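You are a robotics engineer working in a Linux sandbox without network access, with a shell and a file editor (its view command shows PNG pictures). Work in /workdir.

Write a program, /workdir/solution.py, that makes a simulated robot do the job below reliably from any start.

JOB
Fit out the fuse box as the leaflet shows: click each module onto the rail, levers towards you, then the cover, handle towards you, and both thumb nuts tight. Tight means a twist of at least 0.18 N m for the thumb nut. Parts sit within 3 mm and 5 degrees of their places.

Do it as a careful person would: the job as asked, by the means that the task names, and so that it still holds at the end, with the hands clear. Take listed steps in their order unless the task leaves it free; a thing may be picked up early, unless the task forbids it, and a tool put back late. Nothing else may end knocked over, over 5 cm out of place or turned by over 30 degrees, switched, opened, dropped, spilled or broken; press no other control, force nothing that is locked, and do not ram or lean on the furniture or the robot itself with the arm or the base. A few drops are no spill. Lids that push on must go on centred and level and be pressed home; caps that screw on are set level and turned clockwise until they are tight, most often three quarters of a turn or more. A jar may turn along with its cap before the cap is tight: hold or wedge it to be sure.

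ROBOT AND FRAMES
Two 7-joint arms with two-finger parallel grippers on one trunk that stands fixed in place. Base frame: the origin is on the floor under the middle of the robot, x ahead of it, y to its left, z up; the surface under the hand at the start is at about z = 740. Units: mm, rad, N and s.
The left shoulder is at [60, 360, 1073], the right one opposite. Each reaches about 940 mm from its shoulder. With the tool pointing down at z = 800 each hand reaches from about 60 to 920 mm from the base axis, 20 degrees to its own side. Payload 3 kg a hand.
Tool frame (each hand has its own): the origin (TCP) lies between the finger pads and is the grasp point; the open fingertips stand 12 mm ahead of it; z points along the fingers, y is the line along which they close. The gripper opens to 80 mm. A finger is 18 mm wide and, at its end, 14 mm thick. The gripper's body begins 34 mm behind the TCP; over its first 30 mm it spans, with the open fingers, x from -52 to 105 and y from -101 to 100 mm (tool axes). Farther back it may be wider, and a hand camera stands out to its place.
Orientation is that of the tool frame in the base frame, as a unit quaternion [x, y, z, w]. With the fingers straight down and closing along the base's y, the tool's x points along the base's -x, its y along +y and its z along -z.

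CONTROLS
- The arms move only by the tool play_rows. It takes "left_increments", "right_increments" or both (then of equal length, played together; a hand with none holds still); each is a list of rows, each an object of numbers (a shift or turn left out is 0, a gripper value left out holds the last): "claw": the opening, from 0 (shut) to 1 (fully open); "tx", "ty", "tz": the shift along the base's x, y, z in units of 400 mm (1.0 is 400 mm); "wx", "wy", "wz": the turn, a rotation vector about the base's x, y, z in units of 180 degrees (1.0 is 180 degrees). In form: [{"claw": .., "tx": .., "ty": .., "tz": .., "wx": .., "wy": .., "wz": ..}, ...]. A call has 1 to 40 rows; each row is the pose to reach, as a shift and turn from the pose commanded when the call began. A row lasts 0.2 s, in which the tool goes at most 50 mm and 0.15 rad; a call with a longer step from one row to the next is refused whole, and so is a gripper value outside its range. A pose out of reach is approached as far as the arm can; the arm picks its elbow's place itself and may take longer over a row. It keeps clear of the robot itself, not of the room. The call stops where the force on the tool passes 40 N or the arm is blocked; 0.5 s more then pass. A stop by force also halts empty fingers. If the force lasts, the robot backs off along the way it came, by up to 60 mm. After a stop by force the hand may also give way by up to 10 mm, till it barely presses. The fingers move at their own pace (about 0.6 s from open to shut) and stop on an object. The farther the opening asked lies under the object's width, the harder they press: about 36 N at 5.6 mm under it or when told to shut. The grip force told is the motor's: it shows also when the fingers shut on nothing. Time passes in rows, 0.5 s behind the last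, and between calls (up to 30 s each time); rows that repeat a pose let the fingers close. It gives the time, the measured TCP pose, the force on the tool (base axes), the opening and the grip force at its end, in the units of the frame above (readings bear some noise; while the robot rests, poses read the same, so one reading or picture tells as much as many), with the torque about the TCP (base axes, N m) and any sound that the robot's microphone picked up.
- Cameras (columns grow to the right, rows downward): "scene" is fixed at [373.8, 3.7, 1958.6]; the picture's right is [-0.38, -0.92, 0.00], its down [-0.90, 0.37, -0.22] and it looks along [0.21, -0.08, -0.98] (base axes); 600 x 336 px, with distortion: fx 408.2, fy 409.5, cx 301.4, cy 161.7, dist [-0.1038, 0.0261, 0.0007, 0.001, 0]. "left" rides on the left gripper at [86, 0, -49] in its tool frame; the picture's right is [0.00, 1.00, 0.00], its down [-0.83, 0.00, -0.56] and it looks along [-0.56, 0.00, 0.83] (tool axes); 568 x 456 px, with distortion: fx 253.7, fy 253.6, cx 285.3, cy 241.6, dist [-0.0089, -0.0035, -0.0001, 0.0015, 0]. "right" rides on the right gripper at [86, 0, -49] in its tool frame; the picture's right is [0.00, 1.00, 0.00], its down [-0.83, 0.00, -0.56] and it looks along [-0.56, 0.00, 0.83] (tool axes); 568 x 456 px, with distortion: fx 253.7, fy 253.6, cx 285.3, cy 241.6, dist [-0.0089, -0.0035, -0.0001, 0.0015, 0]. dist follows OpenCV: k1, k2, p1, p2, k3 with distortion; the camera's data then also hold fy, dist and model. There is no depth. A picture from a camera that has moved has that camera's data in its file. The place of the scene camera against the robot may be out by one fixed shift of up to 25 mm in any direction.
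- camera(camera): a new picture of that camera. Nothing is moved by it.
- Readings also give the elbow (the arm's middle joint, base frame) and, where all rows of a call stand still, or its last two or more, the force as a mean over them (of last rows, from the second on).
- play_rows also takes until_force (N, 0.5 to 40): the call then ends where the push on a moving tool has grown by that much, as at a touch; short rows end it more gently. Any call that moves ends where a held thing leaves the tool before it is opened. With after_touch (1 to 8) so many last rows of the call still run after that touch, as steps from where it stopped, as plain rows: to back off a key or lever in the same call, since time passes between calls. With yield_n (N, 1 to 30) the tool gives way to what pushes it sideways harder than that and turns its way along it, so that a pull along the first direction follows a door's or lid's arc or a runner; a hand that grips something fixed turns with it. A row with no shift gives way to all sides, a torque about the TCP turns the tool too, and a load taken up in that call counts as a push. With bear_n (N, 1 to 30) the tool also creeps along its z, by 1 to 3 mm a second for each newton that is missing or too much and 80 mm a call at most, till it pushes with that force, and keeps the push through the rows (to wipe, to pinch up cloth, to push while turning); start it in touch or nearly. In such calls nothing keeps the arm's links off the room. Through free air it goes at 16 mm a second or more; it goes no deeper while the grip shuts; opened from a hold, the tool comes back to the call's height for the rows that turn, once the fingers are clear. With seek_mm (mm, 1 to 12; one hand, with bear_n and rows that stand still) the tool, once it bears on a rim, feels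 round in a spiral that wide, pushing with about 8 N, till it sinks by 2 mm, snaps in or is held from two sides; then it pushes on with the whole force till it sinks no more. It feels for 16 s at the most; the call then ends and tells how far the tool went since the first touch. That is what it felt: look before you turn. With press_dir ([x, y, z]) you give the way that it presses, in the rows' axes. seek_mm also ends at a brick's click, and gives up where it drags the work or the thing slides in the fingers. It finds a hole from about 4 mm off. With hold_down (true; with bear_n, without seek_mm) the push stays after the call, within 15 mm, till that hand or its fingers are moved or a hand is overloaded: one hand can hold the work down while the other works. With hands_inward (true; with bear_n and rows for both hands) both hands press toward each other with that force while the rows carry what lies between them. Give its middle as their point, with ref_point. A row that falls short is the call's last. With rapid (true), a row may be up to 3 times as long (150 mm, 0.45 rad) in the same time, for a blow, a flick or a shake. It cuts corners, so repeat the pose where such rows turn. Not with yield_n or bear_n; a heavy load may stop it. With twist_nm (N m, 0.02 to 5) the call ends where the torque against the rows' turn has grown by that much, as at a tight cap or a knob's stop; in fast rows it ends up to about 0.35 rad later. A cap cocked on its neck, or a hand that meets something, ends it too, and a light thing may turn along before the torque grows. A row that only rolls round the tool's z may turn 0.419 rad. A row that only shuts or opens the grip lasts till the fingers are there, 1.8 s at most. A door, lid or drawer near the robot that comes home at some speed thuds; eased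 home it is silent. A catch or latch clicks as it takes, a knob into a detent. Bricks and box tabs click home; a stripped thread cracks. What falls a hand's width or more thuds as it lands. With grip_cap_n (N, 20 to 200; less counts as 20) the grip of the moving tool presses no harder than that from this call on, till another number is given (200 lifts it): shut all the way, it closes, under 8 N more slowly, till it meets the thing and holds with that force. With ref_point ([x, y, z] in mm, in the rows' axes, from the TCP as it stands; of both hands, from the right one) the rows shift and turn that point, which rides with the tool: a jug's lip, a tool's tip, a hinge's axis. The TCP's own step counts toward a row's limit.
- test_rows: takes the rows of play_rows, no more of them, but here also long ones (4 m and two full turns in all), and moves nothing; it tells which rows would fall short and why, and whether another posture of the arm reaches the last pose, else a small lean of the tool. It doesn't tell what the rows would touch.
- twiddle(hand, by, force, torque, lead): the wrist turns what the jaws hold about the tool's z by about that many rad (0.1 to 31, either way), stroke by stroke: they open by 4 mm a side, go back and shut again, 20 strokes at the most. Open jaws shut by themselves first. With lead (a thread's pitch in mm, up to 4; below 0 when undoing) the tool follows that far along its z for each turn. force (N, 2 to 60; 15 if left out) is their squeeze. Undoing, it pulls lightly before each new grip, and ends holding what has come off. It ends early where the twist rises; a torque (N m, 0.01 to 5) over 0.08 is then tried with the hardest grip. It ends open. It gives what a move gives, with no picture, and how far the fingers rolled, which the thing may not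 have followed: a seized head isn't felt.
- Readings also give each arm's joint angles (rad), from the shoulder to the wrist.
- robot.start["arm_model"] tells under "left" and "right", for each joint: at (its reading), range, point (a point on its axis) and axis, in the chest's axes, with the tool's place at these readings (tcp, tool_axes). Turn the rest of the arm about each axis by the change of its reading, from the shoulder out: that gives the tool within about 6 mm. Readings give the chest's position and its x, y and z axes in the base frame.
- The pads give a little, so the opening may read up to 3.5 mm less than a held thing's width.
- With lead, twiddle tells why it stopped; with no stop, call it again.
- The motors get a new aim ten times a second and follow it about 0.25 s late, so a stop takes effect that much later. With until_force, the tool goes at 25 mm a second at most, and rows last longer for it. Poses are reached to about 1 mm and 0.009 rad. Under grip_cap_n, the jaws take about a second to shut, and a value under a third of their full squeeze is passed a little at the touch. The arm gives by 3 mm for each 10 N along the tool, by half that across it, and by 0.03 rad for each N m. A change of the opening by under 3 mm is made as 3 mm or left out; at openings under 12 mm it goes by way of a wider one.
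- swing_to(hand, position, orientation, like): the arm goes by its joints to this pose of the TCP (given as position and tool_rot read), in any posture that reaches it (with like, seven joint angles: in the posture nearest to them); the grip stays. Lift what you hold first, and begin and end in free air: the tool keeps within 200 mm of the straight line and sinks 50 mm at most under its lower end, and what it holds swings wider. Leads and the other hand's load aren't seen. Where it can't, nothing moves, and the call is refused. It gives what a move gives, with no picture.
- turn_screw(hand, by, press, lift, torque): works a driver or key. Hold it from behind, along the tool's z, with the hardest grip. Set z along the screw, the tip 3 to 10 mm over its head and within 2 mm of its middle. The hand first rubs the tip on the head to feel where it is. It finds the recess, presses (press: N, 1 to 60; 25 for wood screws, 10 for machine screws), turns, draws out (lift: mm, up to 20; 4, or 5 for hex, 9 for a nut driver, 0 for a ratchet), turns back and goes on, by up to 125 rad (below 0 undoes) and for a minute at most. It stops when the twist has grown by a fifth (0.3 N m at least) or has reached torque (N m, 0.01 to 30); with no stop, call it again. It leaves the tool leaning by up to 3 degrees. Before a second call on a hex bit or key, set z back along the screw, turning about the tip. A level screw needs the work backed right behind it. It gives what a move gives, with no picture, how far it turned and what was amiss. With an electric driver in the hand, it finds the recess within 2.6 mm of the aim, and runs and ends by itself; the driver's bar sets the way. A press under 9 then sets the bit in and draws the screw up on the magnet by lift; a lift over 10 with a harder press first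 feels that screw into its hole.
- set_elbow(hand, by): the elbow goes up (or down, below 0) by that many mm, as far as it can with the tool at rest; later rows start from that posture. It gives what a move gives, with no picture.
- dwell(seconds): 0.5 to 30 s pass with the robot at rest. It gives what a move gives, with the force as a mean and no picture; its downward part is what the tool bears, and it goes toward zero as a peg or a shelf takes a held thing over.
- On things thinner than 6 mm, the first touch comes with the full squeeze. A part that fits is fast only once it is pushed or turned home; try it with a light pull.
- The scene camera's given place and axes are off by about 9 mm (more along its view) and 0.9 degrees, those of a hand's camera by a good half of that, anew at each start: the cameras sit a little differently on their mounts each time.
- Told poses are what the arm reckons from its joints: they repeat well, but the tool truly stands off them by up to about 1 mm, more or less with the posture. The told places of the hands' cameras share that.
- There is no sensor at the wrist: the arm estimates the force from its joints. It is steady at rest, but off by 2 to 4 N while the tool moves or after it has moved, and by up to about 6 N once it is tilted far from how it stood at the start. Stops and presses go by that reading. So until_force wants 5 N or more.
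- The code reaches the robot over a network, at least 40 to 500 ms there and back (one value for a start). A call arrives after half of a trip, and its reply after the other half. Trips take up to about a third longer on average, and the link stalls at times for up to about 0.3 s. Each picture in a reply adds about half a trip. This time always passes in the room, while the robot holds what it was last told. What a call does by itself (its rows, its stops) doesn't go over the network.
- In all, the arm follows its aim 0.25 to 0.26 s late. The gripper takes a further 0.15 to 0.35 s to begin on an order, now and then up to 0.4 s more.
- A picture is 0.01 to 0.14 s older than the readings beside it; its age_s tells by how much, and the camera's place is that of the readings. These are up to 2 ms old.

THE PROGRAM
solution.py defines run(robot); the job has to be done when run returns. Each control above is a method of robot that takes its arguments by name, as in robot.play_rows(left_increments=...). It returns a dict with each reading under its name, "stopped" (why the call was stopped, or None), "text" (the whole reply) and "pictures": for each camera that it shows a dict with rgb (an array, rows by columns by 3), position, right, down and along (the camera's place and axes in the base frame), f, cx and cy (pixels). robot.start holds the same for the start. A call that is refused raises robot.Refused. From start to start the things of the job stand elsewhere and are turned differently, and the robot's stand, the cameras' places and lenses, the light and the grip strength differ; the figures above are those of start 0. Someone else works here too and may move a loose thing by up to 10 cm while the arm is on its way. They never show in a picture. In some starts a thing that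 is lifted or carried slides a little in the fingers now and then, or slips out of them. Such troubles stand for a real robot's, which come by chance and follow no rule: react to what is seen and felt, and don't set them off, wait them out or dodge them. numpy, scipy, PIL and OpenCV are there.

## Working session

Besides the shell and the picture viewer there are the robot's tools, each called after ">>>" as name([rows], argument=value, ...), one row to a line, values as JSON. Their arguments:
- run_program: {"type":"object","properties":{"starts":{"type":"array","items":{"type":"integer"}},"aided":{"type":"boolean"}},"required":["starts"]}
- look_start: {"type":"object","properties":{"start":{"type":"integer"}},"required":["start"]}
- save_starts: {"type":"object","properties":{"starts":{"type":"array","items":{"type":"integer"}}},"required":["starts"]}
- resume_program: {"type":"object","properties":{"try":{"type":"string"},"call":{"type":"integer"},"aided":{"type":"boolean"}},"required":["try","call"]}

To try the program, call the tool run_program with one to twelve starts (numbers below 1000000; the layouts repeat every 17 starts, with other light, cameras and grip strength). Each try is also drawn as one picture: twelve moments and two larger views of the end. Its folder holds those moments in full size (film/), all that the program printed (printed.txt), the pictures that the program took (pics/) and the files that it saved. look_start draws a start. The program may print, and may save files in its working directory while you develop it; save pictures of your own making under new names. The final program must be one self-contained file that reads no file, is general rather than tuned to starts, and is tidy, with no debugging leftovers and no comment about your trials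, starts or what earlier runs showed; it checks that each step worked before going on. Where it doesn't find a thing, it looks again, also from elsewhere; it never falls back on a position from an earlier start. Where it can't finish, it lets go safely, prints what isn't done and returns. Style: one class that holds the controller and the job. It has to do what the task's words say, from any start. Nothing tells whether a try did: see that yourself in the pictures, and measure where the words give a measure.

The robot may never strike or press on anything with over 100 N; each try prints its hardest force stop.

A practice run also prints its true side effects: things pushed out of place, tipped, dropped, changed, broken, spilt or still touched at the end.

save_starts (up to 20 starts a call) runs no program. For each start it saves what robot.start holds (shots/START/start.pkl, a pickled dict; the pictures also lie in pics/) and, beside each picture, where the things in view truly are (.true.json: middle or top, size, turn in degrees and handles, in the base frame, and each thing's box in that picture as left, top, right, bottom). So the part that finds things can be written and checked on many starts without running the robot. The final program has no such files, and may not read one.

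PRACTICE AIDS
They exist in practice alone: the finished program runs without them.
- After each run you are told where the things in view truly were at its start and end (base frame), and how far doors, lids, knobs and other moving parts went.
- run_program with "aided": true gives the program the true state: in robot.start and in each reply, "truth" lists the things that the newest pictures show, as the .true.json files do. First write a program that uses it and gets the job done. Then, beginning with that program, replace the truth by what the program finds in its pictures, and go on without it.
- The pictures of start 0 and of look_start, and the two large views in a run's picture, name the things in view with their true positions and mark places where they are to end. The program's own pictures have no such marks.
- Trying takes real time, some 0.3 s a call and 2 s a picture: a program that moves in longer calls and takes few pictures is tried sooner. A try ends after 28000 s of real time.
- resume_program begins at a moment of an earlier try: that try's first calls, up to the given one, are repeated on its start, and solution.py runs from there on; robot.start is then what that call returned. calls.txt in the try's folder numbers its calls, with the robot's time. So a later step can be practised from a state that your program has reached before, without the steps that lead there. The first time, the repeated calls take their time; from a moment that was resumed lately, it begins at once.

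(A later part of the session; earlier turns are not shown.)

>>> run_program(starts=[300,301,302,303,304,305,306,307,308,309,310,311], aided=false)

```text
start 300: the program ran to its end; ended at 1333 s after 626 calls; force stops 1, the hardest at 40 N; side effects: none; picture: runs/028_start300/film.png
truly, at the start (base frame, mm): fuse box case middle [745.0, -28.0, 779.0], turned -90.0 degrees; fuse box cover middle [844.0, -482.0, 755.0], turned -90.0 degrees; red isolator middle [794.0, 228.0, 784.0], turned -81.0 degrees; grey trip switch middle [667.0, 509.0, 758.0], turned -15.0 degrees; black breaker middle [668.0, 284.0, 784.0], turned -81.0 degrees; purple breaker middle [786.0, 280.0, 784.0], turned -81.0 degrees; blue breaker middle [681.0, 201.0, 784.0], turned -81.0 degrees; orange breaker middle [655.0, 367.0, 784.0], turned -81.0 degrees; yellow breaker middle [779.0, 324.0, 784.0], turned -81.0 degrees; green breaker middle [662.0, 326.0, 784.0], turned -81.0 degrees; blank module middle [458.0, 194.0, 749.0], turned 123.0 degrees; thumb nut middle [554.0, -236.0, 748.0], turned -105.0 degrees; thumb nut middle [656.0, -339.0, 748.0], turned 36.0 degrees; breaker holder middle [725.0, 293.0, 752.0], turned -81.0 degrees; leaflet middle [1036.0, -61.0, 873.0], turned -90.0 degrees
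truly, at the end (base frame, mm): fuse box case middle [745.0, -28.0, 779.0], turned -90.0 degrees; fuse box cover middle [745.0, -30.0, 814.0], turned -90.0 degrees; red isolator middle [745.0, 53.0, 797.0], turned -90.0 degrees; grey trip switch middle [745.0, 17.0, 797.0], turned -90.0 degrees; black breaker middle [745.0, -10.0, 797.0], turned -90.0 degrees; purple breaker middle [745.0, -28.0, 797.0], turned -90.0 degrees; blue breaker middle [745.0, -46.0, 797.0], turned -90.0 degrees; orange breaker middle [745.0, -64.0, 797.0], turned -90.0 degrees; yellow breaker middle [745.0, -82.0, 797.0], turned -90.0 degrees; green breaker middle [745.0, -100.0, 797.0], turned -90.0 degrees; blank module middle [745.0, -118.0, 793.0], turned 90.0 degrees; thumb nut middle [745.0, -168.0, 817.0], turned -85.0 degrees; thumb nut middle [745.0, 112.0, 817.0], turned -45.0 degrees
[116 s] Fitted: black.
[153 s] Fitted: purple.
[227 s] Fitted: blue.
[308 s] Fitted: orange.
[329 s] Setback: the yellow has slipped out.
[454 s] Fitted: yellow.
[532 s] Fitted: green.
[601 s] Fitted: blank.
[684 s] Fitted: grey.
[696 s] Setback: the red has slipped out.
[788 s] Fitted: red.
[821 s] Fitted: cover.
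[1089 s] Fitted: first nut.
[1328 s] Fitted: second nut.
[1333 s] The fuse box is fitted out.

start 301: the program ran to its end; ended at 1537 s after 702 calls; force stops 6, the hardest at 42 N; side effects: none; picture: runs/028_start301/film.png
truly, at the start (base frame, mm): fuse box case middle [710.0, -205.0, 779.0], turned -90.0 degrees; fuse box cover middle [742.0, -609.0, 755.0], turned 36.0 degrees; red isolator middle [857.0, 48.0, 761.0], turned 25.0 degrees; grey trip switch middle [909.0, 186.0, 758.0], turned 165.0 degrees; black breaker middle [659.0, 144.0, 784.0], turned -93.0 degrees; purple breaker middle [774.0, 115.0, 784.0], turned -93.0 degrees; blue breaker middle [654.0, 60.0, 784.0], turned -93.0 degrees; orange breaker middle [664.0, 227.0, 784.0], turned -93.0 degrees; yellow breaker middle [776.0, 159.0, 784.0], turned -93.0 degrees; green breaker middle [661.0, 186.0, 784.0], turned -93.0 degrees; blank module middle [477.0, -19.0, 749.0], turned -122.0 degrees; thumb nut middle [596.0, -430.0, 748.0], turned -112.0 degrees; thumb nut middle [506.0, -331.0, 748.0], turned -76.0 degrees; breaker holder middle [717.0, 140.0, 752.0], turned -93.0 degrees
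truly, at the end (base frame, mm): fuse box case middle [709.0, -205.0, 779.0], turned -90.0 degrees; fuse box cover middle [710.0, -204.0, 814.0], turned -90.0 degrees; red isolator middle [709.0, -124.0, 797.0], turned -90.0 degrees; grey trip switch middle [709.0, -160.0, 797.0], turned -90.0 degrees; black breaker middle [710.0, -187.0, 797.0], turned -90.0 degrees; purple breaker middle [710.0, -205.0, 797.0], turned -90.0 degrees; blue breaker middle [710.0, -223.0, 797.0], turned -90.0 degrees; orange breaker middle [709.0, -241.0, 797.0], turned -90.0 degrees; yellow breaker middle [709.0, -259.0, 797.0], turned -90.0 degrees; green breaker middle [710.0, -277.0, 797.0], turned -90.0 degrees; blank module middle [710.0, -295.0, 793.0], turned 90.0 degrees; thumb nut middle [710.0, -65.0, 817.0], turned 107.0 degrees; thumb nut middle [709.0, -345.0, 817.0], turned 94.0 degrees
[118 s] Fitted: black.
[198 s] Fitted: purple.
[235 s] Fitted: blue.
[319 s] Fitted: orange.
[422 s] Fitted: yellow.
[501 s] Fitted: green.
[583 s] Fitted: blank.
[664 s] Setback: the grey has slipped out.
[826 s] Fitted: grey.
[1001 s] Fitted: red.
[1034 s] Fitted: cover.
[1280 s] Fitted: first nut.
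[1532 s] Fitted: second nut.
[1537 s] The fuse box is fitted out.

start 302: the program ran to its end; ended at 1091 s after 517 calls; force stops 0; side effects: none; picture: runs/028_start302/film.png
truly, at the start (base frame, mm): fuse box case middle [675.0, -28.0, 779.0], turned -90.0 degrees; fuse box cover middle [708.0, -416.0, 755.0], turned -93.0 degrees; red isolator middle [742.0, 238.0, 784.0], turned -82.0 degrees; grey trip switch middle [912.0, 413.0, 758.0], turned -28.0 degrees; black breaker middle [617.0, 296.0, 784.0], turned -82.0 degrees; purple breaker middle [735.0, 290.0, 784.0], turned -82.0 degrees; blue breaker middle [629.0, 212.0, 784.0], turned -82.0 degrees; orange breaker middle [605.0, 379.0, 784.0], turned -82.0 degrees; yellow breaker middle [729.0, 334.0, 784.0], turned -82.0 degrees; green breaker middle [611.0, 337.0, 784.0], turned -82.0 degrees; blank module middle [395.0, 229.0, 749.0], turned -40.0 degrees; thumb nut middle [527.0, -231.0, 748.0], turned -104.0 degrees; thumb nut middle [439.0, -266.0, 748.0], turned 164.0 degrees; breaker holder middle [674.0, 304.0, 752.0], turned -82.0 degrees; leaflet middle [968.0, -28.0, 873.0], turned -90.0 degrees
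truly, at the end (base frame, mm): fuse box case middle [674.0, -28.0, 779.0], turned -90.0 degrees; fuse box cover middle [675.0, -30.0, 814.0], turned -90.0 degrees; red isolator middle [674.0, 52.0, 797.0], turned -90.0 degrees; grey trip switch middle [674.0, 16.0, 797.0], turned -90.0 degrees; black breaker middle [674.0, -10.0, 797.0], turned -90.0 degrees; purple breaker middle [674.0, -28.0, 797.0], turned -90.0 degrees; blue breaker middle [674.0, -46.0, 797.0], turned -90.0 degrees; orange breaker middle [674.0, -64.0, 797.0], turned -90.0 degrees; yellow breaker middle [674.0, -82.0, 797.0], turned -90.0 degrees; green breaker middle [674.0, -100.0, 797.0], turned -90.0 degrees; blank module middle [674.0, -118.0, 793.0], turned 90.0 degrees; thumb nut middle [674.0, 112.0, 817.0], turned 45.0 degrees; thumb nut middle [674.0, -168.0, 817.0], turned -60.0 degrees
[100 s] Fitted: black.
[133 s] Fitted: purple.
[168 s] Fitted: blue.
[205 s] Fitted: orange.
[242 s] Fitted: yellow.
[277 s] Fitted: green.
[478 s] Fitted: blank.
[552 s] Fitted: grey.
[584 s] Fitted: red.
[614 s] Fitted: cover.
[856 s] Fitted: first nut.
[1087 s] Fitted: second nut.
[1091 s] The fuse box is fitted out.

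start 303: the program ran to its end; ended at 1329 s after 629 calls; force stops 3, the hardest at 40 N; side effects: none; picture: runs/028_start303/film.png
truly, at the start (base frame, mm): fuse box case middle [781.0, -64.0, 779.0], turned -90.0 degrees; fuse box cover middle [876.0, -511.0, 755.0], turned -168.0 degrees; red isolator middle [599.0, 138.0, 758.0], turned 173.0 degrees; grey trip switch middle [839.0, 326.0, 784.0], turned -90.0 degrees; black breaker middle [723.0, 251.0, 784.0], turned -90.0 degrees; purple breaker middle [839.0, 229.0, 784.0], turned -90.0 degrees; blue breaker middle [723.0, 167.0, 784.0], turned -90.0 degrees; orange breaker middle [723.0, 335.0, 784.0], turned -90.0 degrees; yellow breaker middle [839.0, 273.0, 784.0], turned -90.0 degrees; green breaker middle [723.0, 293.0, 784.0], turned -90.0 degrees; blank module middle [842.0, 453.0, 749.0], turned -127.0 degrees; thumb nut middle [700.0, -346.0, 748.0], turned -91.0 degrees; thumb nut middle [533.0, -341.0, 748.0], turned -92.0 degrees; breaker holder middle [781.0, 251.0, 752.0], turned -90.0 degrees
truly, at the end (base frame, mm): fuse box case middle [781.0, -64.0, 779.0], turned -90.0 degrees; fuse box cover middle [781.0, -65.0, 814.0], turned -90.0 degrees; red isolator middle [780.0, 17.0, 797.0], turned -90.0 degrees; grey trip switch middle [780.0, -19.0, 797.0], turned -90.0 degrees; black breaker middle [781.0, -46.0, 797.0], turned -90.0 degrees; purple breaker middle [781.0, -64.0, 797.0], turned -90.0 degrees; blue breaker middle [781.0, -82.0, 797.0], turned -90.0 degrees; orange breaker middle [781.0, -100.0, 797.0], turned -90.0 degrees; yellow breaker middle [781.0, -118.0, 797.0], turned -90.0 degrees; green breaker middle [781.0, -136.0, 797.0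], turned -90.0 degrees; blank module middle [781.0, -154.0, 793.0], turned 90.0 degrees; thumb nut middle [781.0, 76.0, 817.0], turned -102.0 degrees; thumb nut middle [780.0, -204.0, 817.0], turned -88.0 degrees
[145 s] Fitted: black.
[226 s] Fitted: purple.
[302 s] Fitted: blue.
[374 s] Fitted: orange.
[447 s] Fitted: yellow.
[525 s] Fitted: green.
[641 s] Fitted: blank.
[681 s] Fitted: grey.
[784 s] Fitted: red.
[820 s] Fitted: cover.
[1091 s] Fitted: first nut.
[1324 s] Fitted: second nut.
[1329 s] The fuse box is fitted out.

start 304: the program ran to its end; ended at 1359 s after 627 calls; force stops 1, the hardest at 40 N; side effects: none; picture: runs/028_start304/film.png
truly, at the start (base frame, mm): fuse box case middle [675.0, -170.0, 779.0], turned -90.0 degrees; fuse box cover middle [810.0, -575.0, 755.0], turned 178.0 degrees; red isolator middle [823.0, 45.0, 758.0], turned 146.0 degrees; grey trip switch middle [779.0, 308.0, 758.0], turned 49.0 degrees; black breaker middle [620.0, 156.0, 784.0], turned -90.0 degrees; purple breaker middle [736.0, 134.0, 784.0], turned -90.0 degrees; blue breaker middle [620.0, 72.0, 784.0], turned -90.0 degrees; orange breaker middle [620.0, 240.0, 784.0], turned -90.0 degrees; yellow breaker middle [736.0, 178.0, 784.0], turned -90.0 degrees; green breaker middle [620.0, 198.0, 784.0], turned -90.0 degrees; blank module middle [435.0, 223.0, 749.0], turned 10.0 degrees; thumb nut middle [578.0, -504.0, 748.0], turned 163.0 degrees; thumb nut middle [614.0, -428.0, 748.0], turned 171.0 degrees; breaker holder middle [678.0, 156.0, 752.0], turned -90.0 degrees; leaflet middle [968.0, -170.0, 873.0], turned -90.0 degrees
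truly, at the end (base frame, mm): fuse box case middle [674.0, -169.0, 779.0], turned -90.0 degrees; fuse box cover middle [674.0, -171.0, 814.0], turned -90.0 degrees; red isolator middle [674.0, -89.0, 797.0], turned -90.0 degrees; grey trip switch middle [674.0, -125.0, 797.0], turned -90.0 degrees; black breaker middle [674.0, -151.0, 797.0], turned -90.0 degrees; purple breaker middle [674.0, -169.0, 797.0], turned -90.0 degrees; blue breaker middle [674.0, -187.0, 797.0], turned -90.0 degrees; orange breaker middle [674.0, -205.0, 797.0], turned -90.0 degrees; yellow breaker middle [674.0, -223.0, 797.0], turned -90.0 degrees; green breaker middle [674.0, -241.0, 797.0], turned -90.0 degrees; blank module middle [674.0, -259.0, 793.0], turned 90.0 degrees; thumb nut middle [674.0, -309.0, 817.0], turned -93.0 degrees; thumb nut middle [674.0, -29.0, 817.0], turned 23.0 degrees
[106 s] Fitted: black.
[180 s] Fitted: purple.
[212 s] Fitted: blue.
[283 s] Fitted: orange.
[355 s] Fitted: yellow.
[389 s] Fitted: green.
[453 s] Fitted: blank.
[578 s] Fitted: grey.
[620 s] Setback: the red has slipped out.
[777 s] Fitted: red.
[813 s] Fitted: cover.
[1113 s] Fitted: first nut.
[1354 s] Fitted: second nut.
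[1359 s] The fuse box is fitted out.

start 305: the program ran to its end; ended at 1072 s after 421 calls; force stops 2, the hardest at 40 N; side effects: none; picture: runs/028_start305/film.png
truly, at the start (base frame, mm): fuse box case middle [675.0, -170.0, 779.0], turned -90.0 degrees; fuse box cover middle [742.0, -626.0, 755.0], turned -156.0 degrees; red isolator middle [616.0, 75.0, 784.0], turned -73.0 degrees; grey trip switch middle [793.0, 227.0, 758.0], turned -71.0 degrees; black breaker middle [484.0, 114.0, 784.0], turned -73.0 degrees; purple breaker middle [601.0, 126.0, 784.0], turned -73.0 degrees; blue breaker middle [508.0, 33.0, 784.0], turned -73.0 degrees; orange breaker middle [460.0, 194.0, 784.0], turned -73.0 degrees; yellow breaker middle [589.0, 168.0, 784.0], turned -73.0 degrees; green breaker middle [472.0, 154.0, 784.0], turned -73.0 degrees; blank module middle [496.0, 74.0, 781.0], turned -73.0 degrees; thumb nut middle [543.0, -454.0, 748.0], turned 119.0 degrees; thumb nut middle [447.0, -311.0, 748.0], turned -163.0 degrees; breaker holder middle [539.0, 130.0, 752.0], turned -73.0 degrees
truly, at the end (base frame, mm): fuse box case middle [674.0, -170.0, 779.0], turned -90.0 degrees; fuse box cover middle [674.0, -170.0, 814.0], turned -90.0 degrees; red isolator middle [674.0, -89.0, 797.0], turned -90.0 degrees; grey trip switch middle [674.0, -125.0, 797.0], turned -90.0 degrees; black breaker middle [674.0, -152.0, 797.0], turned -90.0 degrees; purple breaker middle [674.0, -170.0, 797.0], turned -90.0 degrees; blue breaker middle [674.0, -188.0, 797.0], turned -90.0 degrees; orange breaker middle [674.0, -206.0, 797.0], turned -90.0 degrees; yellow breaker middle [674.0, -224.0, 797.0], turned -90.0 degrees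; green breaker middle [674.0, -242.0, 797.0], turned -90.0 degrees; blank module middle [674.0, -260.0, 793.0], turned -90.0 degrees; thumb nut middle [674.0, -30.0, 817.0], turned 79.0 degrees; thumb nut middle [673.0, -310.0, 817.0], turned -16.0 degrees
[113 s] Fitted: black.
[146 s] Fitted: purple.
[181 s] Fitted: blue.
[217 s] Fitted: orange.
[253 s] Fitted: yellow.
[286 s] Fitted: green.
[325 s] Fitted: blank.
[408 s] Fitted: grey.
[447 s] Fitted: red.
[476 s] Fitted: cover.
[723 s] Fitted: first nut.
[1068 s] Fitted: second nut.
[1072 s] The fuse box is fitted out.

start 306: the program ran to its end; ended at 1133 s after 515 calls; force stops 2, the hardest at 40 N; side effects: none; picture: runs/028_start306/film.png
truly, at the start (base frame, mm): fuse box case middle [675.0, -170.0, 779.0], turned -90.0 degrees; fuse box cover middle [715.0, -539.0, 755.0], turned -92.0 degrees; red isolator middle [733.0, 70.0, 784.0], turned -90.0 degrees; grey trip switch middle [853.0, 278.0, 758.0], turned 43.0 degrees; black breaker middle [617.0, 145.0, 784.0], turned -90.0 degrees; purple breaker middle [733.0, 123.0, 784.0], turned -90.0 degrees; blue breaker middle [617.0, 61.0, 784.0], turned -90.0 degrees; orange breaker middle [617.0, 229.0, 784.0], turned -90.0 degrees; yellow breaker middle [733.0, 167.0, 784.0], turned -90.0 degrees; green breaker middle [617.0, 187.0, 784.0], turned -90.0 degrees; blank module middle [518.0, 325.0, 749.0], turned 143.0 degrees; thumb nut middle [487.0, -443.0, 748.0], turned 175.0 degrees; thumb nut middle [511.0, -328.0, 748.0], turned 69.0 degrees; breaker holder middle [675.0, 145.0, 752.0], turned -90.0 degrees; leaflet middle [968.0, -170.0, 873.0], turned -90.0 degrees
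truly, at the end (base frame, mm): fuse box case middle [674.0, -170.0, 779.0], turned -90.0 degrees; fuse box cover middle [674.0, -171.0, 814.0], turned -90.0 degrees; red isolator middle [674.0, -89.0, 797.0], turned -90.0 degrees; grey trip switch middle [674.0, -125.0, 797.0], turned -90.0 degrees; black breaker middle [675.0, -152.0, 797.0], turned -90.0 degrees; purple breaker middle [675.0, -170.0, 797.0], turned -90.0 degrees; blue breaker middle [675.0, -188.0, 797.0], turned -90.0 degrees; orange breaker middle [675.0, -206.0, 797.0], turned -90.0 degrees; yellow breaker middle [675.0, -224.0, 797.0], turned -90.0 degrees; green breaker middle [675.0, -242.0, 797.0], turned -90.0 degrees; blank module middle [675.0, -260.0, 793.0], turned 90.0 degrees; thumb nut middle [675.0, -310.0, 817.0], turned -72.0 degrees; thumb nut middle [674.0, -30.0, 817.0], turned -23.0 degrees
[101 s] Fitted: black.
[174 s] Fitted: purple.
[209 s] Fitted: blue.
[284 s] Fitted: orange.
[357 s] Fitted: yellow.
[392 s] Fitted: green.
[498 s] Fitted: blank.
[573 s] Fitted: grey.
[612 s] Fitted: red.
[643 s] Fitted: cover.
[882 s] Fitted: first nut.
[1128 s] Fitted: second nut.
[1133 s] The fuse box is fitted out.

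start 307: the program ran to its end; ended at 737 s after 460 calls; force stops 1, the hardest at 40 N; side effects: none; picture: runs/028_start307/film.png
truly, at the start (base frame, mm): fuse box case middle [710.0, 7.0, 779.0], turned -90.0 degrees; fuse box cover middle [814.0, -428.0, 755.0], turned -127.0 degrees; red isolator middle [768.0, 247.0, 784.0], turned -90.0 degrees; grey trip switch middle [902.0, 449.0, 758.0], turned 169.0 degrees; black breaker middle [652.0, 322.0, 784.0], turned -90.0 degrees; purple breaker middle [768.0, 300.0, 784.0], turned -90.0 degrees; blue breaker middle [652.0, 238.0, 784.0], turned -90.0 degrees; orange breaker middle [652.0, 406.0, 784.0], turned -90.0 degrees; yellow breaker middle [768.0, 344.0, 784.0], turned -90.0 degrees; green breaker middle [652.0, 364.0, 784.0], turned -90.0 degrees; blank module middle [497.0, 254.0, 749.0], turned 97.0 degrees; thumb nut middle [504.0, -208.0, 748.0], turned 54.0 degrees; thumb nut middle [617.0, -236.0, 748.0], turned 18.0 degrees; breaker holder middle [710.0, 322.0, 752.0], turned -90.0 degrees; leaflet middle [999.0, 15.0, 873.0], turned -89.0 degrees
truly, at the end (base frame, mm): fuse box case middle [710.0, 7.0, 779.0], turned -90.0 degrees; fuse box cover middle [814.0, -428.0, 755.0], turned -127.0 degrees; red isolator middle [768.0, 247.0, 784.0], turned -90.0 degrees; grey trip switch middle [970.0, 428.0, 758.0], turned 168.0 degrees; black breaker middle [711.0, 25.0, 797.0], turned -90.0 degrees; purple breaker middle [710.0, 7.0, 797.0], turned -90.0 degrees; blue breaker middle [710.0, -10.0, 797.0], turned -90.0 degrees; orange breaker middle [710.0, -28.0, 797.0], turned -90.0 degrees; yellow breaker middle [710.0, -46.0, 797.0], turned -90.0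 degrees; green breaker middle [711.0, -64.0, 797.0], turned -90.0 degrees; blank module middle [710.0, -84.0, 794.0], turned 90.0 degrees; thumb nut middle [504.0, -208.0, 748.0], turned 54.0 degrees; thumb nut middle [617.0, -236.0, 748.0], turned 18.0 degrees
[104 s] Fitted: black.
[141 s] Fitted: purple.
[177 s] Fitted: blue.
[215 s] Fitted: orange.
[255 s] Fitted: yellow.
[294 s] Fitted: green.
[366 s] Fitted: blank.
[737 s] Not fitted: grey, red, cover, first nut, second nut.

start 308: the program ran to its end; ended at 1662 s after 723 calls; force stops 4, the hardest at 40 N; side effects: none; picture: runs/028_start308/film.png
truly, at the start (base frame, mm): fuse box case middle [675.0, -99.0, 779.0], turned -90.0 degrees; fuse box cover middle [745.0, -536.0, 755.0], turned -134.0 degrees; red isolator middle [450.0, 121.0, 758.0], turned 155.0 degrees; grey trip switch middle [927.0, 268.0, 758.0], turned 162.0 degrees; black breaker middle [625.0, 232.0, 784.0], turned -71.0 degrees; purple breaker middle [742.0, 248.0, 784.0], turned -71.0 degrees; blue breaker middle [652.0, 152.0, 784.0], turned -71.0 degrees; orange breaker middle [598.0, 312.0, 784.0], turned -71.0 degrees; yellow breaker middle [728.0, 290.0, 784.0], turned -71.0 degrees; green breaker middle [612.0, 272.0, 784.0], turned -71.0 degrees; blank module middle [638.0, 192.0, 781.0], turned -71.0 degrees; thumb nut middle [452.0, -264.0, 748.0], turned 7.0 degrees; thumb nut middle [586.0, -335.0, 748.0], turned -114.0 degrees; breaker holder middle [680.0, 251.0, 752.0], turned -71.0 degrees
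truly, at the end (base frame, mm): fuse box case middle [675.0, -99.0, 779.0], turned -90.0 degrees; fuse box cover middle [675.0, -98.0, 814.0], turned -90.0 degrees; red isolator middle [675.0, -18.0, 797.0], turned -90.0 degrees; grey trip switch middle [675.0, -54.0, 797.0], turned -90.0 degrees; black breaker middle [675.0, -81.0, 797.0], turned -90.0 degrees; purple breaker middle [675.0, -99.0, 797.0], turned -90.0 degrees; blue breaker middle [675.0, -117.0, 797.0], turned -90.0 degrees; orange breaker middle [675.0, -135.0, 797.0], turned -90.0 degrees; yellow breaker middle [675.0, -153.0, 797.0], turned -90.0 degrees; green breaker middle [675.0, -171.0, 797.0], turned -90.0 degrees; blank module middle [675.0, -189.0, 793.0], turned -90.0 degrees; thumb nut middle [675.0, -239.0, 817.0], turned 48.0 degrees; thumb nut middle [675.0, 41.0, 817.0], turned 115.0 degrees
[127 s] Fitted: black.
[170 s] Fitted: purple.
[214 s] Fitted: blue.
[310 s] Fitted: orange.
[396 s] Fitted: yellow.
[486 s] Fitted: green.
[573 s] Fitted: blank.
[890 s] Fitted: grey.
[908 s] Setback: the red has slipped out.
[1047 s] Fitted: red.
[1105 s] Fitted: cover.
[1418 s] Fitted: first nut.
[1656 s] Fitted: second nut.
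[1661 s] The fuse box is fitted out.

start 309: the program ran to its end; ended at 566 s after 327 calls; force stops 0; side effects: none; picture: runs/028_start309/film.png
truly, at the start (base frame, mm): fuse box case middle [745.0, -99.0, 779.0], turned -90.0 degrees; fuse box cover middle [808.0, -471.0, 755.0], turned -91.0 degrees; red isolator middle [798.0, 146.0, 784.0], turned -88.0 degrees; grey trip switch middle [569.0, 389.0, 758.0], turned 94.0 degrees; black breaker middle [680.0, 217.0, 784.0], turned -88.0 degrees; purple breaker middle [797.0, 199.0, 784.0], turned -88.0 degrees; blue breaker middle [683.0, 133.0, 784.0], turned -88.0 degrees; orange breaker middle [678.0, 301.0, 784.0], turned -88.0 degrees; yellow breaker middle [795.0, 243.0, 784.0], turned -88.0 degrees; green breaker middle [679.0, 259.0, 784.0], turned -88.0 degrees; blank module middle [503.0, 19.0, 749.0], turned 106.0 degrees; thumb nut middle [524.0, -338.0, 748.0], turned 1.0 degrees; thumb nut middle [593.0, -372.0, 748.0], turned -45.0 degrees; breaker holder middle [738.0, 219.0, 752.0], turned -88.0 degrees
truly, at the end (base frame, mm): fuse box case middle [745.0, -99.0, 779.0], turned -90.0 degrees; fuse box cover middle [808.0, -471.0, 755.0], turned -91.0 degrees; red isolator middle [745.0, -18.0, 797.0], turned -89.0 degrees; grey trip switch middle [745.0, -54.0, 798.0], turned -90.0 degrees; black breaker middle [746.0, -81.0, 797.0], turned -90.0 degrees; purple breaker middle [760.0, -172.0, 774.0], turned 56.0 degrees; blue breaker middle [683.0, 133.0, 784.0], turned -88.0 degrees; orange breaker middle [678.0, 301.0, 784.0], turned -88.0 degrees; yellow breaker middle [795.0, 243.0, 784.0], turned -88.0 degrees; green breaker middle [679.0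, 259.0, 784.0], turned -88.0 degrees; blank module middle [503.0, 19.0, 749.0], turned 106.0 degrees; thumb nut middle [524.0, -338.0, 748.0], turned 1.0 degrees; thumb nut middle [593.0, -372.0, 748.0], turned -45.0 degrees
[138 s] Fitted: black.
[192 s] Setback: the purple has slipped out.
[464 s] Fitted: grey.
[506 s] Fitted: red.
[566 s] Not fitted: purple, blue, orange, yellow, green, blank, cover, first nut, second nut.

start 310: the program ran to its end; ended at 1428 s after 604 calls; force stops 0; side effects: none; picture: runs/028_start310/film.png
truly, at the start (base frame, mm): fuse box case middle [781.0, 7.0, 779.0], turned -90.0 degrees; fuse box cover middle [842.0, -457.0, 755.0], turned 25.0 degrees; red isolator middle [887.0, 257.0, 784.0], turned -113.0 degrees; grey trip switch middle [597.0, 236.0, 758.0], turned -86.0 degrees; black breaker middle [809.0, 371.0, 784.0], turned -113.0 degrees; purple breaker middle [908.0, 306.0, 784.0], turned -113.0 degrees; blue breaker middle [777.0, 294.0, 784.0], turned -113.0 degrees; orange breaker middle [842.0, 449.0, 784.0], turned -113.0 degrees; yellow breaker middle [925.0, 346.0, 784.0], turned -113.0 degrees; green breaker middle [826.0, 410.0, 784.0], turned -113.0 degrees; blank module middle [618.0, 463.0, 749.0], turned -116.0 degrees; thumb nut middle [711.0, -322.0, 748.0], turned 115.0 degrees; thumb nut middle [640.0, -170.0, 748.0], turned -69.0 degrees
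truly, at the end (base frame, mm): fuse box case middle [780.0, 7.0, 779.0], turned -90.0 degrees; fuse box cover middle [780.0, 6.0, 814.0], turned -90.0 degrees; red isolator middle [780.0, 87.0, 797.0], turned -90.0 degrees; grey trip switch middle [780.0, 52.0, 797.0], turned -91.0 degrees; black breaker middle [780.0, 25.0, 797.0], turned -90.0 degrees; purple breaker middle [780.0, 7.0, 797.0], turned -90.0 degrees; blue breaker middle [780.0, -11.0, 797.0], turned -90.0 degrees; orange breaker middle [780.0, -29.0, 797.0], turned -90.0 degrees; yellow breaker middle [780.0, -47.0, 797.0], turned -90.0 degrees; green breaker middle [780.0, -65.0, 797.0], turned -90.0 degrees; blank module middle [780.0, -83.0, 793.0], turned -90.0 degrees; thumb nut middle [780.0, -133.0, 817.0], turned 47.0 degrees; thumb nut middle [780.0, 147.0, 817.0], turned -10.0 degrees
[107 s] Fitted: black.
[172 s] Fitted: purple.
[212 s] Fitted: blue.
[288 s] Fitted: orange.
[446 s] Fitted: yellow.
[486 s] Fitted: green.
[569 s] Fitted: blank.
[650 s] Fitted: grey.
[716 s] Fitted: red.
[785 s] Fitted: cover.
[1140 s] Fitted: first nut.
[1423 s] Fitted: second nut.
[1428 s] The fuse box is fitted out.

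start 311: the program ran to its end; ended at 1288 s after 542 calls; force stops 1, the hardest at 44 N; side effects: none; picture: runs/028_start311/film.png
truly, at the start (base frame, mm): fuse box case middle [675.0, -170.0, 779.0], turned -90.0 degrees; fuse box cover middle [802.0, -593.0, 755.0], turned -154.0 degrees; red isolator middle [773.0, 122.0, 760.0], turned 15.0 degrees; grey trip switch middle [658.0, 341.0, 766.0], turned 39.0 degrees; black breaker middle [563.0, 143.0, 784.0], turned -77.0 degrees; purple breaker middle [681.0, 147.0, 784.0], turned -77.0 degrees; blue breaker middle [581.0, 61.0, 784.0], turned -77.0 degrees; orange breaker middle [544.0, 225.0, 784.0], turned -77.0 degrees; yellow breaker middle [671.0, 189.0, 784.0], turned -77.0 degrees; green breaker middle [553.0, 184.0, 784.0], turned -77.0 degrees; blank module middle [593.0, 297.0, 752.0], turned 97.0 degrees; thumb nut middle [437.0, -383.0, 748.0], turned 59.0 degrees; thumb nut middle [520.0, -355.0, 748.0], turned 110.0 degrees; breaker holder middle [619.0, 155.0, 752.0], turned -77.0 degrees
truly, at the end (base frame, mm): fuse box case middle [674.0, -170.0, 779.0], turned -90.0 degrees; fuse box cover middle [674.0, -171.0, 814.0], turned -90.0 degrees; red isolator middle [674.0, -89.0, 797.0], turned -90.0 degrees; grey trip switch middle [674.0, -125.0, 797.0], turned -90.0 degrees; black breaker middle [674.0, -152.0, 797.0], turned -90.0 degrees; purple breaker middle [674.0, -170.0, 797.0], turned -90.0 degrees; blue breaker middle [674.0, -188.0, 797.0], turned -90.0 degrees; orange breaker middle [674.0, -206.0, 797.0], turned -90.0 degrees; yellow breaker middle [674.0, -224.0, 797.0], turned -90.0 degrees; green breaker middle [675.0, -242.0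, 797.0], turned -90.0 degrees; blank module middle [674.0, -260.0, 793.0], turned -90.0 degrees; thumb nut middle [674.0, -310.0, 817.0], turned -81.0 degrees; thumb nut middle [674.0, -30.0, 817.0], turned -147.0 degrees
[93 s] Setback: the black has slipped out.
[194 s] Fitted: black.
[275 s] Fitted: purple.
[313 s] Fitted: blue.
[351 s] Fitted: orange.
[432 s] Fitted: yellow.
[473 s] Fitted: green.
[590 s] Fitted: blank.
[630 s] Fitted: grey.
[707 s] Fitted: red.
[745 s] Fitted: cover.
[995 s] Fitted: first nut.
[1283 s] Fitted: second nut.
[1287 s] The fuse box is fitted out.
```

```bash
cd /workdir; md5sum solution.py; ls runs/028_start307 runs/028_start307/pics | head -30; ls runs/028_start307/pics | wc -l; tail -130 runs/028_start307/calls.txt | cut -c1-200; cat dev/rp.py; cat dev/rv.py; cat mk.sh
```

```text
b8147b4532da8954d88f948ccf619e7a  solution.py
runs/028_start307:
calls.txt
film
film.png
pics
printed.txt
solution.py

runs/028_start307/pics:
000_left.json
000_left.png
000_right.json
000_right.png
000_scene.json
000_scene.png
003_right.json
003_right.png
006_right.json
006_right.png
008_right.json
008_right.png
011_right.json
011_right.png
013_right.json
013_right.png
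016_right.json
016_right.png
018_right.json
018_right.png
022_left.json
292
331 507.7 s swing_to
332 507.9 s camera
333 517.8 s swing_to
334 518.0 s camera
335 520.5 s swing_to
336 520.6 s camera
337 523.1 s swing_to
338 523.3 s camera
339 527.1 s swing_to
340 527.2 s camera
341 529.9 s swing_to
342 530.1 s camera
343 533.0 s swing_to
344 533.3 s camera
345 536.0 s swing_to
346 536.2 s camera
347 538.9 s swing_to
348 541.3 s swing_to
349 541.5 s camera
350 544.1 s swing_to
351 544.2 s camera
352 545.9 s swing_to
353 546.1 s camera
354 549.6 s swing_to
355 549.8 s camera
356 552.4 s swing_to
357 552.6 s camera
358 555.6 s swing_to
359 555.8 s camera
360 558.5 s swing_to
361 558.6 s camera
362 567.2 s play_rows
363 572.5 s swing_to
364 572.7 s test_rows
365 572.9 s camera
366 574.7 s play_rows
367 577.6 s play_rows
368 578.8 s play_rows
369 580.3 s play_rows
370 581.8 s play_rows
371 583.6 s play_rows
372 583.8 s camera
373 587.6 s swing_to
374 587.9 s camera
375 590.4 s swing_to
376 590.6 s camera
377 592.4 s swing_to
378 592.6 s camera
379 595.4 s swing_to
380 595.6 s camera
381 598.2 s swing_to
382 598.4 s camera
383 601.5 s swing_to
384 601.6 s camera
385 603.5 s swing_to
386 603.7 s camera
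387 606.2 s swing_to
388 607.7 s swing_to
389 607.9 s camera
390 611.1 s swing_to
391 611.2 s camera
392 613.7 s swing_to
393 613.9 s camera
394 617.5 s swing_to
395 617.7 s camera
396 620.3 s swing_to
397 620.5 s camera
398 623.5 s swing_to
399 623.8 s camera
400 626.5 s swing_to
401 626.7 s camera
402 637.1 s swing_to
403 637.3 s camera
404 640.5 s swing_to
405 640.7 s camera
406 642.5 s swing_to
407 642.7 s camera
408 646.2 s swing_to
409 646.4 s camera
410 649.1 s swing_to
411 649.3 s camera
412 652.2 s swing_to
413 652.5 s camera
414 655.2 s swing_to
415 655.4 s camera
416 658.9 s swing_to
417 660.5 s swing_to
418 660.7 s camera
419 663.5 s swing_to
420 663.7 s camera
421 666.0 s swing_to
422 666.2 s camera
423 669.8 s swing_to
424 670.0 s camera
425 672.7 s swing_to
426 672.9 s camera
427 675.9 s swing_to
428 676.1 s camera
429 678.1 s swing_to
430 678.4 s camera
431 688.4 s swing_to
432 688.5 s camera
433 691.1 s swing_to
434 691.3 s camera
435 693.1 s swing_to
436 693.3 s camera
437 696.1 s swing_to
438 696.2 s camera
439 698.9 s swing_to
440 699.0 s camera
441 702.0 s swing_to
442 702.3 s camera
443 704.9 s swing_to
444 705.2 s camera
445 707.8 s swing_to
446 709.3 s swing_to
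447 709.5 s camera
448 712.1 s swing_to
449 712.3 s camera
450 714.1 s swing_to
451 714.4 s camera
452 717.4 s swing_to
453 717.6 s camera
454 720.3 s swing_to
455 720.4 s camera
456 723.5 s swing_to
457 723.6 s camera
458 726.4 s swing_to
459 726.6 s camera
460 736.8 s swing_to
"""views from the pics of a clean run"""
import json,os
from rv import *
AX=np.array([[0,1,0],[-0.827,0,-0.5622],[-0.5622,0,0.827]]).T
def names(run): return sorted(os.path.basename(f)[:-4] for f in glob.glob(f'/workdir/runs/{run}/pics/*.png') if '000_' not in f)
def view(g,J,run,name,width=80):
    d=json.load(open(f'/workdir/runs/{run}/pics/{name}.json')); d['rgb']=cv2.imread(f'/workdir/runs/{run}/pics/{name}.png')[...,::-1].copy()
    for k in('position','right','down','along'): d[k]=np.array(d[k])
    h=name.split('_')[1]; R=g['Rotation'].from_matrix(np.c_[d['right'],d['down'],d['along']]@AX.T)
    st={h+'_tool_rot':R.as_quat(),h+'_position':d['position']-R.apply([86,0,-49]),h+'_grip_width':width}
    return J.view_of(h,d,st)
def job(g): return g['FuseBoxJob'](Fake(pickle.load(open('/workdir/shots/4/start.pkl','rb'))))
def first(g,run):
    J=job(g); f=f'/tmp/first_{run}.pkl'
    if not os.path.exists(f):
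        V=[view(g,J,run,n) for n in names(run)[:14]]; J.tour=lambda v:V
        J.survey(['case',*g['HOMES']]); pickle.dump((J.where,J.mount,J.bench,J.bench_colour),open(f,'wb'))
    J=job(g); J.where,J.mount,J.bench,J.bench_colour=pickle.load(open(f,'rb')); return J
"""restore a job from a vNNN dump"""
import sys,pickle,numpy as np,cv2,glob
from off import *
from types import SimpleNamespace as Record
FILES=['a_head.py','b_vision.py','c_job.py']
def G(debug=1):
    g=build(FILES); g['DEBUG']=debug; return g
def load(g,run,n):
    d=pickle.load(open(glob.glob(f'/workdir/runs/{run}*/v{n:03d}.pkl')[0],'rb'))
    J=g["FuseBoxJob"](Fake({**pickle.load(open("/workdir/shots/4/start.pkl","rb")),**d["state"]}))
    J.where=dict(d['where']); J.mount=dict(d['mount']); J.bench=d['bench']; J.bench_colour=d['bench_colour']; J.fitted=list(d['fitted']); J.hand=d['hand']
    J.load=d['load'] and Record(**d['load'])
    lens=dict(d['lens'],rgb=cv2.imdecode(d['png'],1))
    return J,J.view_of(d['hand'],lens,d['state']),d
def sheet(ims,cols,path):
    h,w=ims[0].shape[:2]; ims=list(ims)
    while len(ims)%cols: ims.append(np.zeros_like(ims[0]))
    cv2.imwrite(path,np.vstack([np.hstack(ims[i:i+cols]) for i in range(0,len(ims),cols)]))
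#!/bin/sh
cd /workdir; cat src/a_head.py src/b_vision.py src/c_job.py src/debug.py "$@" > solution.py; python3 -m py_compile solution.py; rm -rf __pycache__
```

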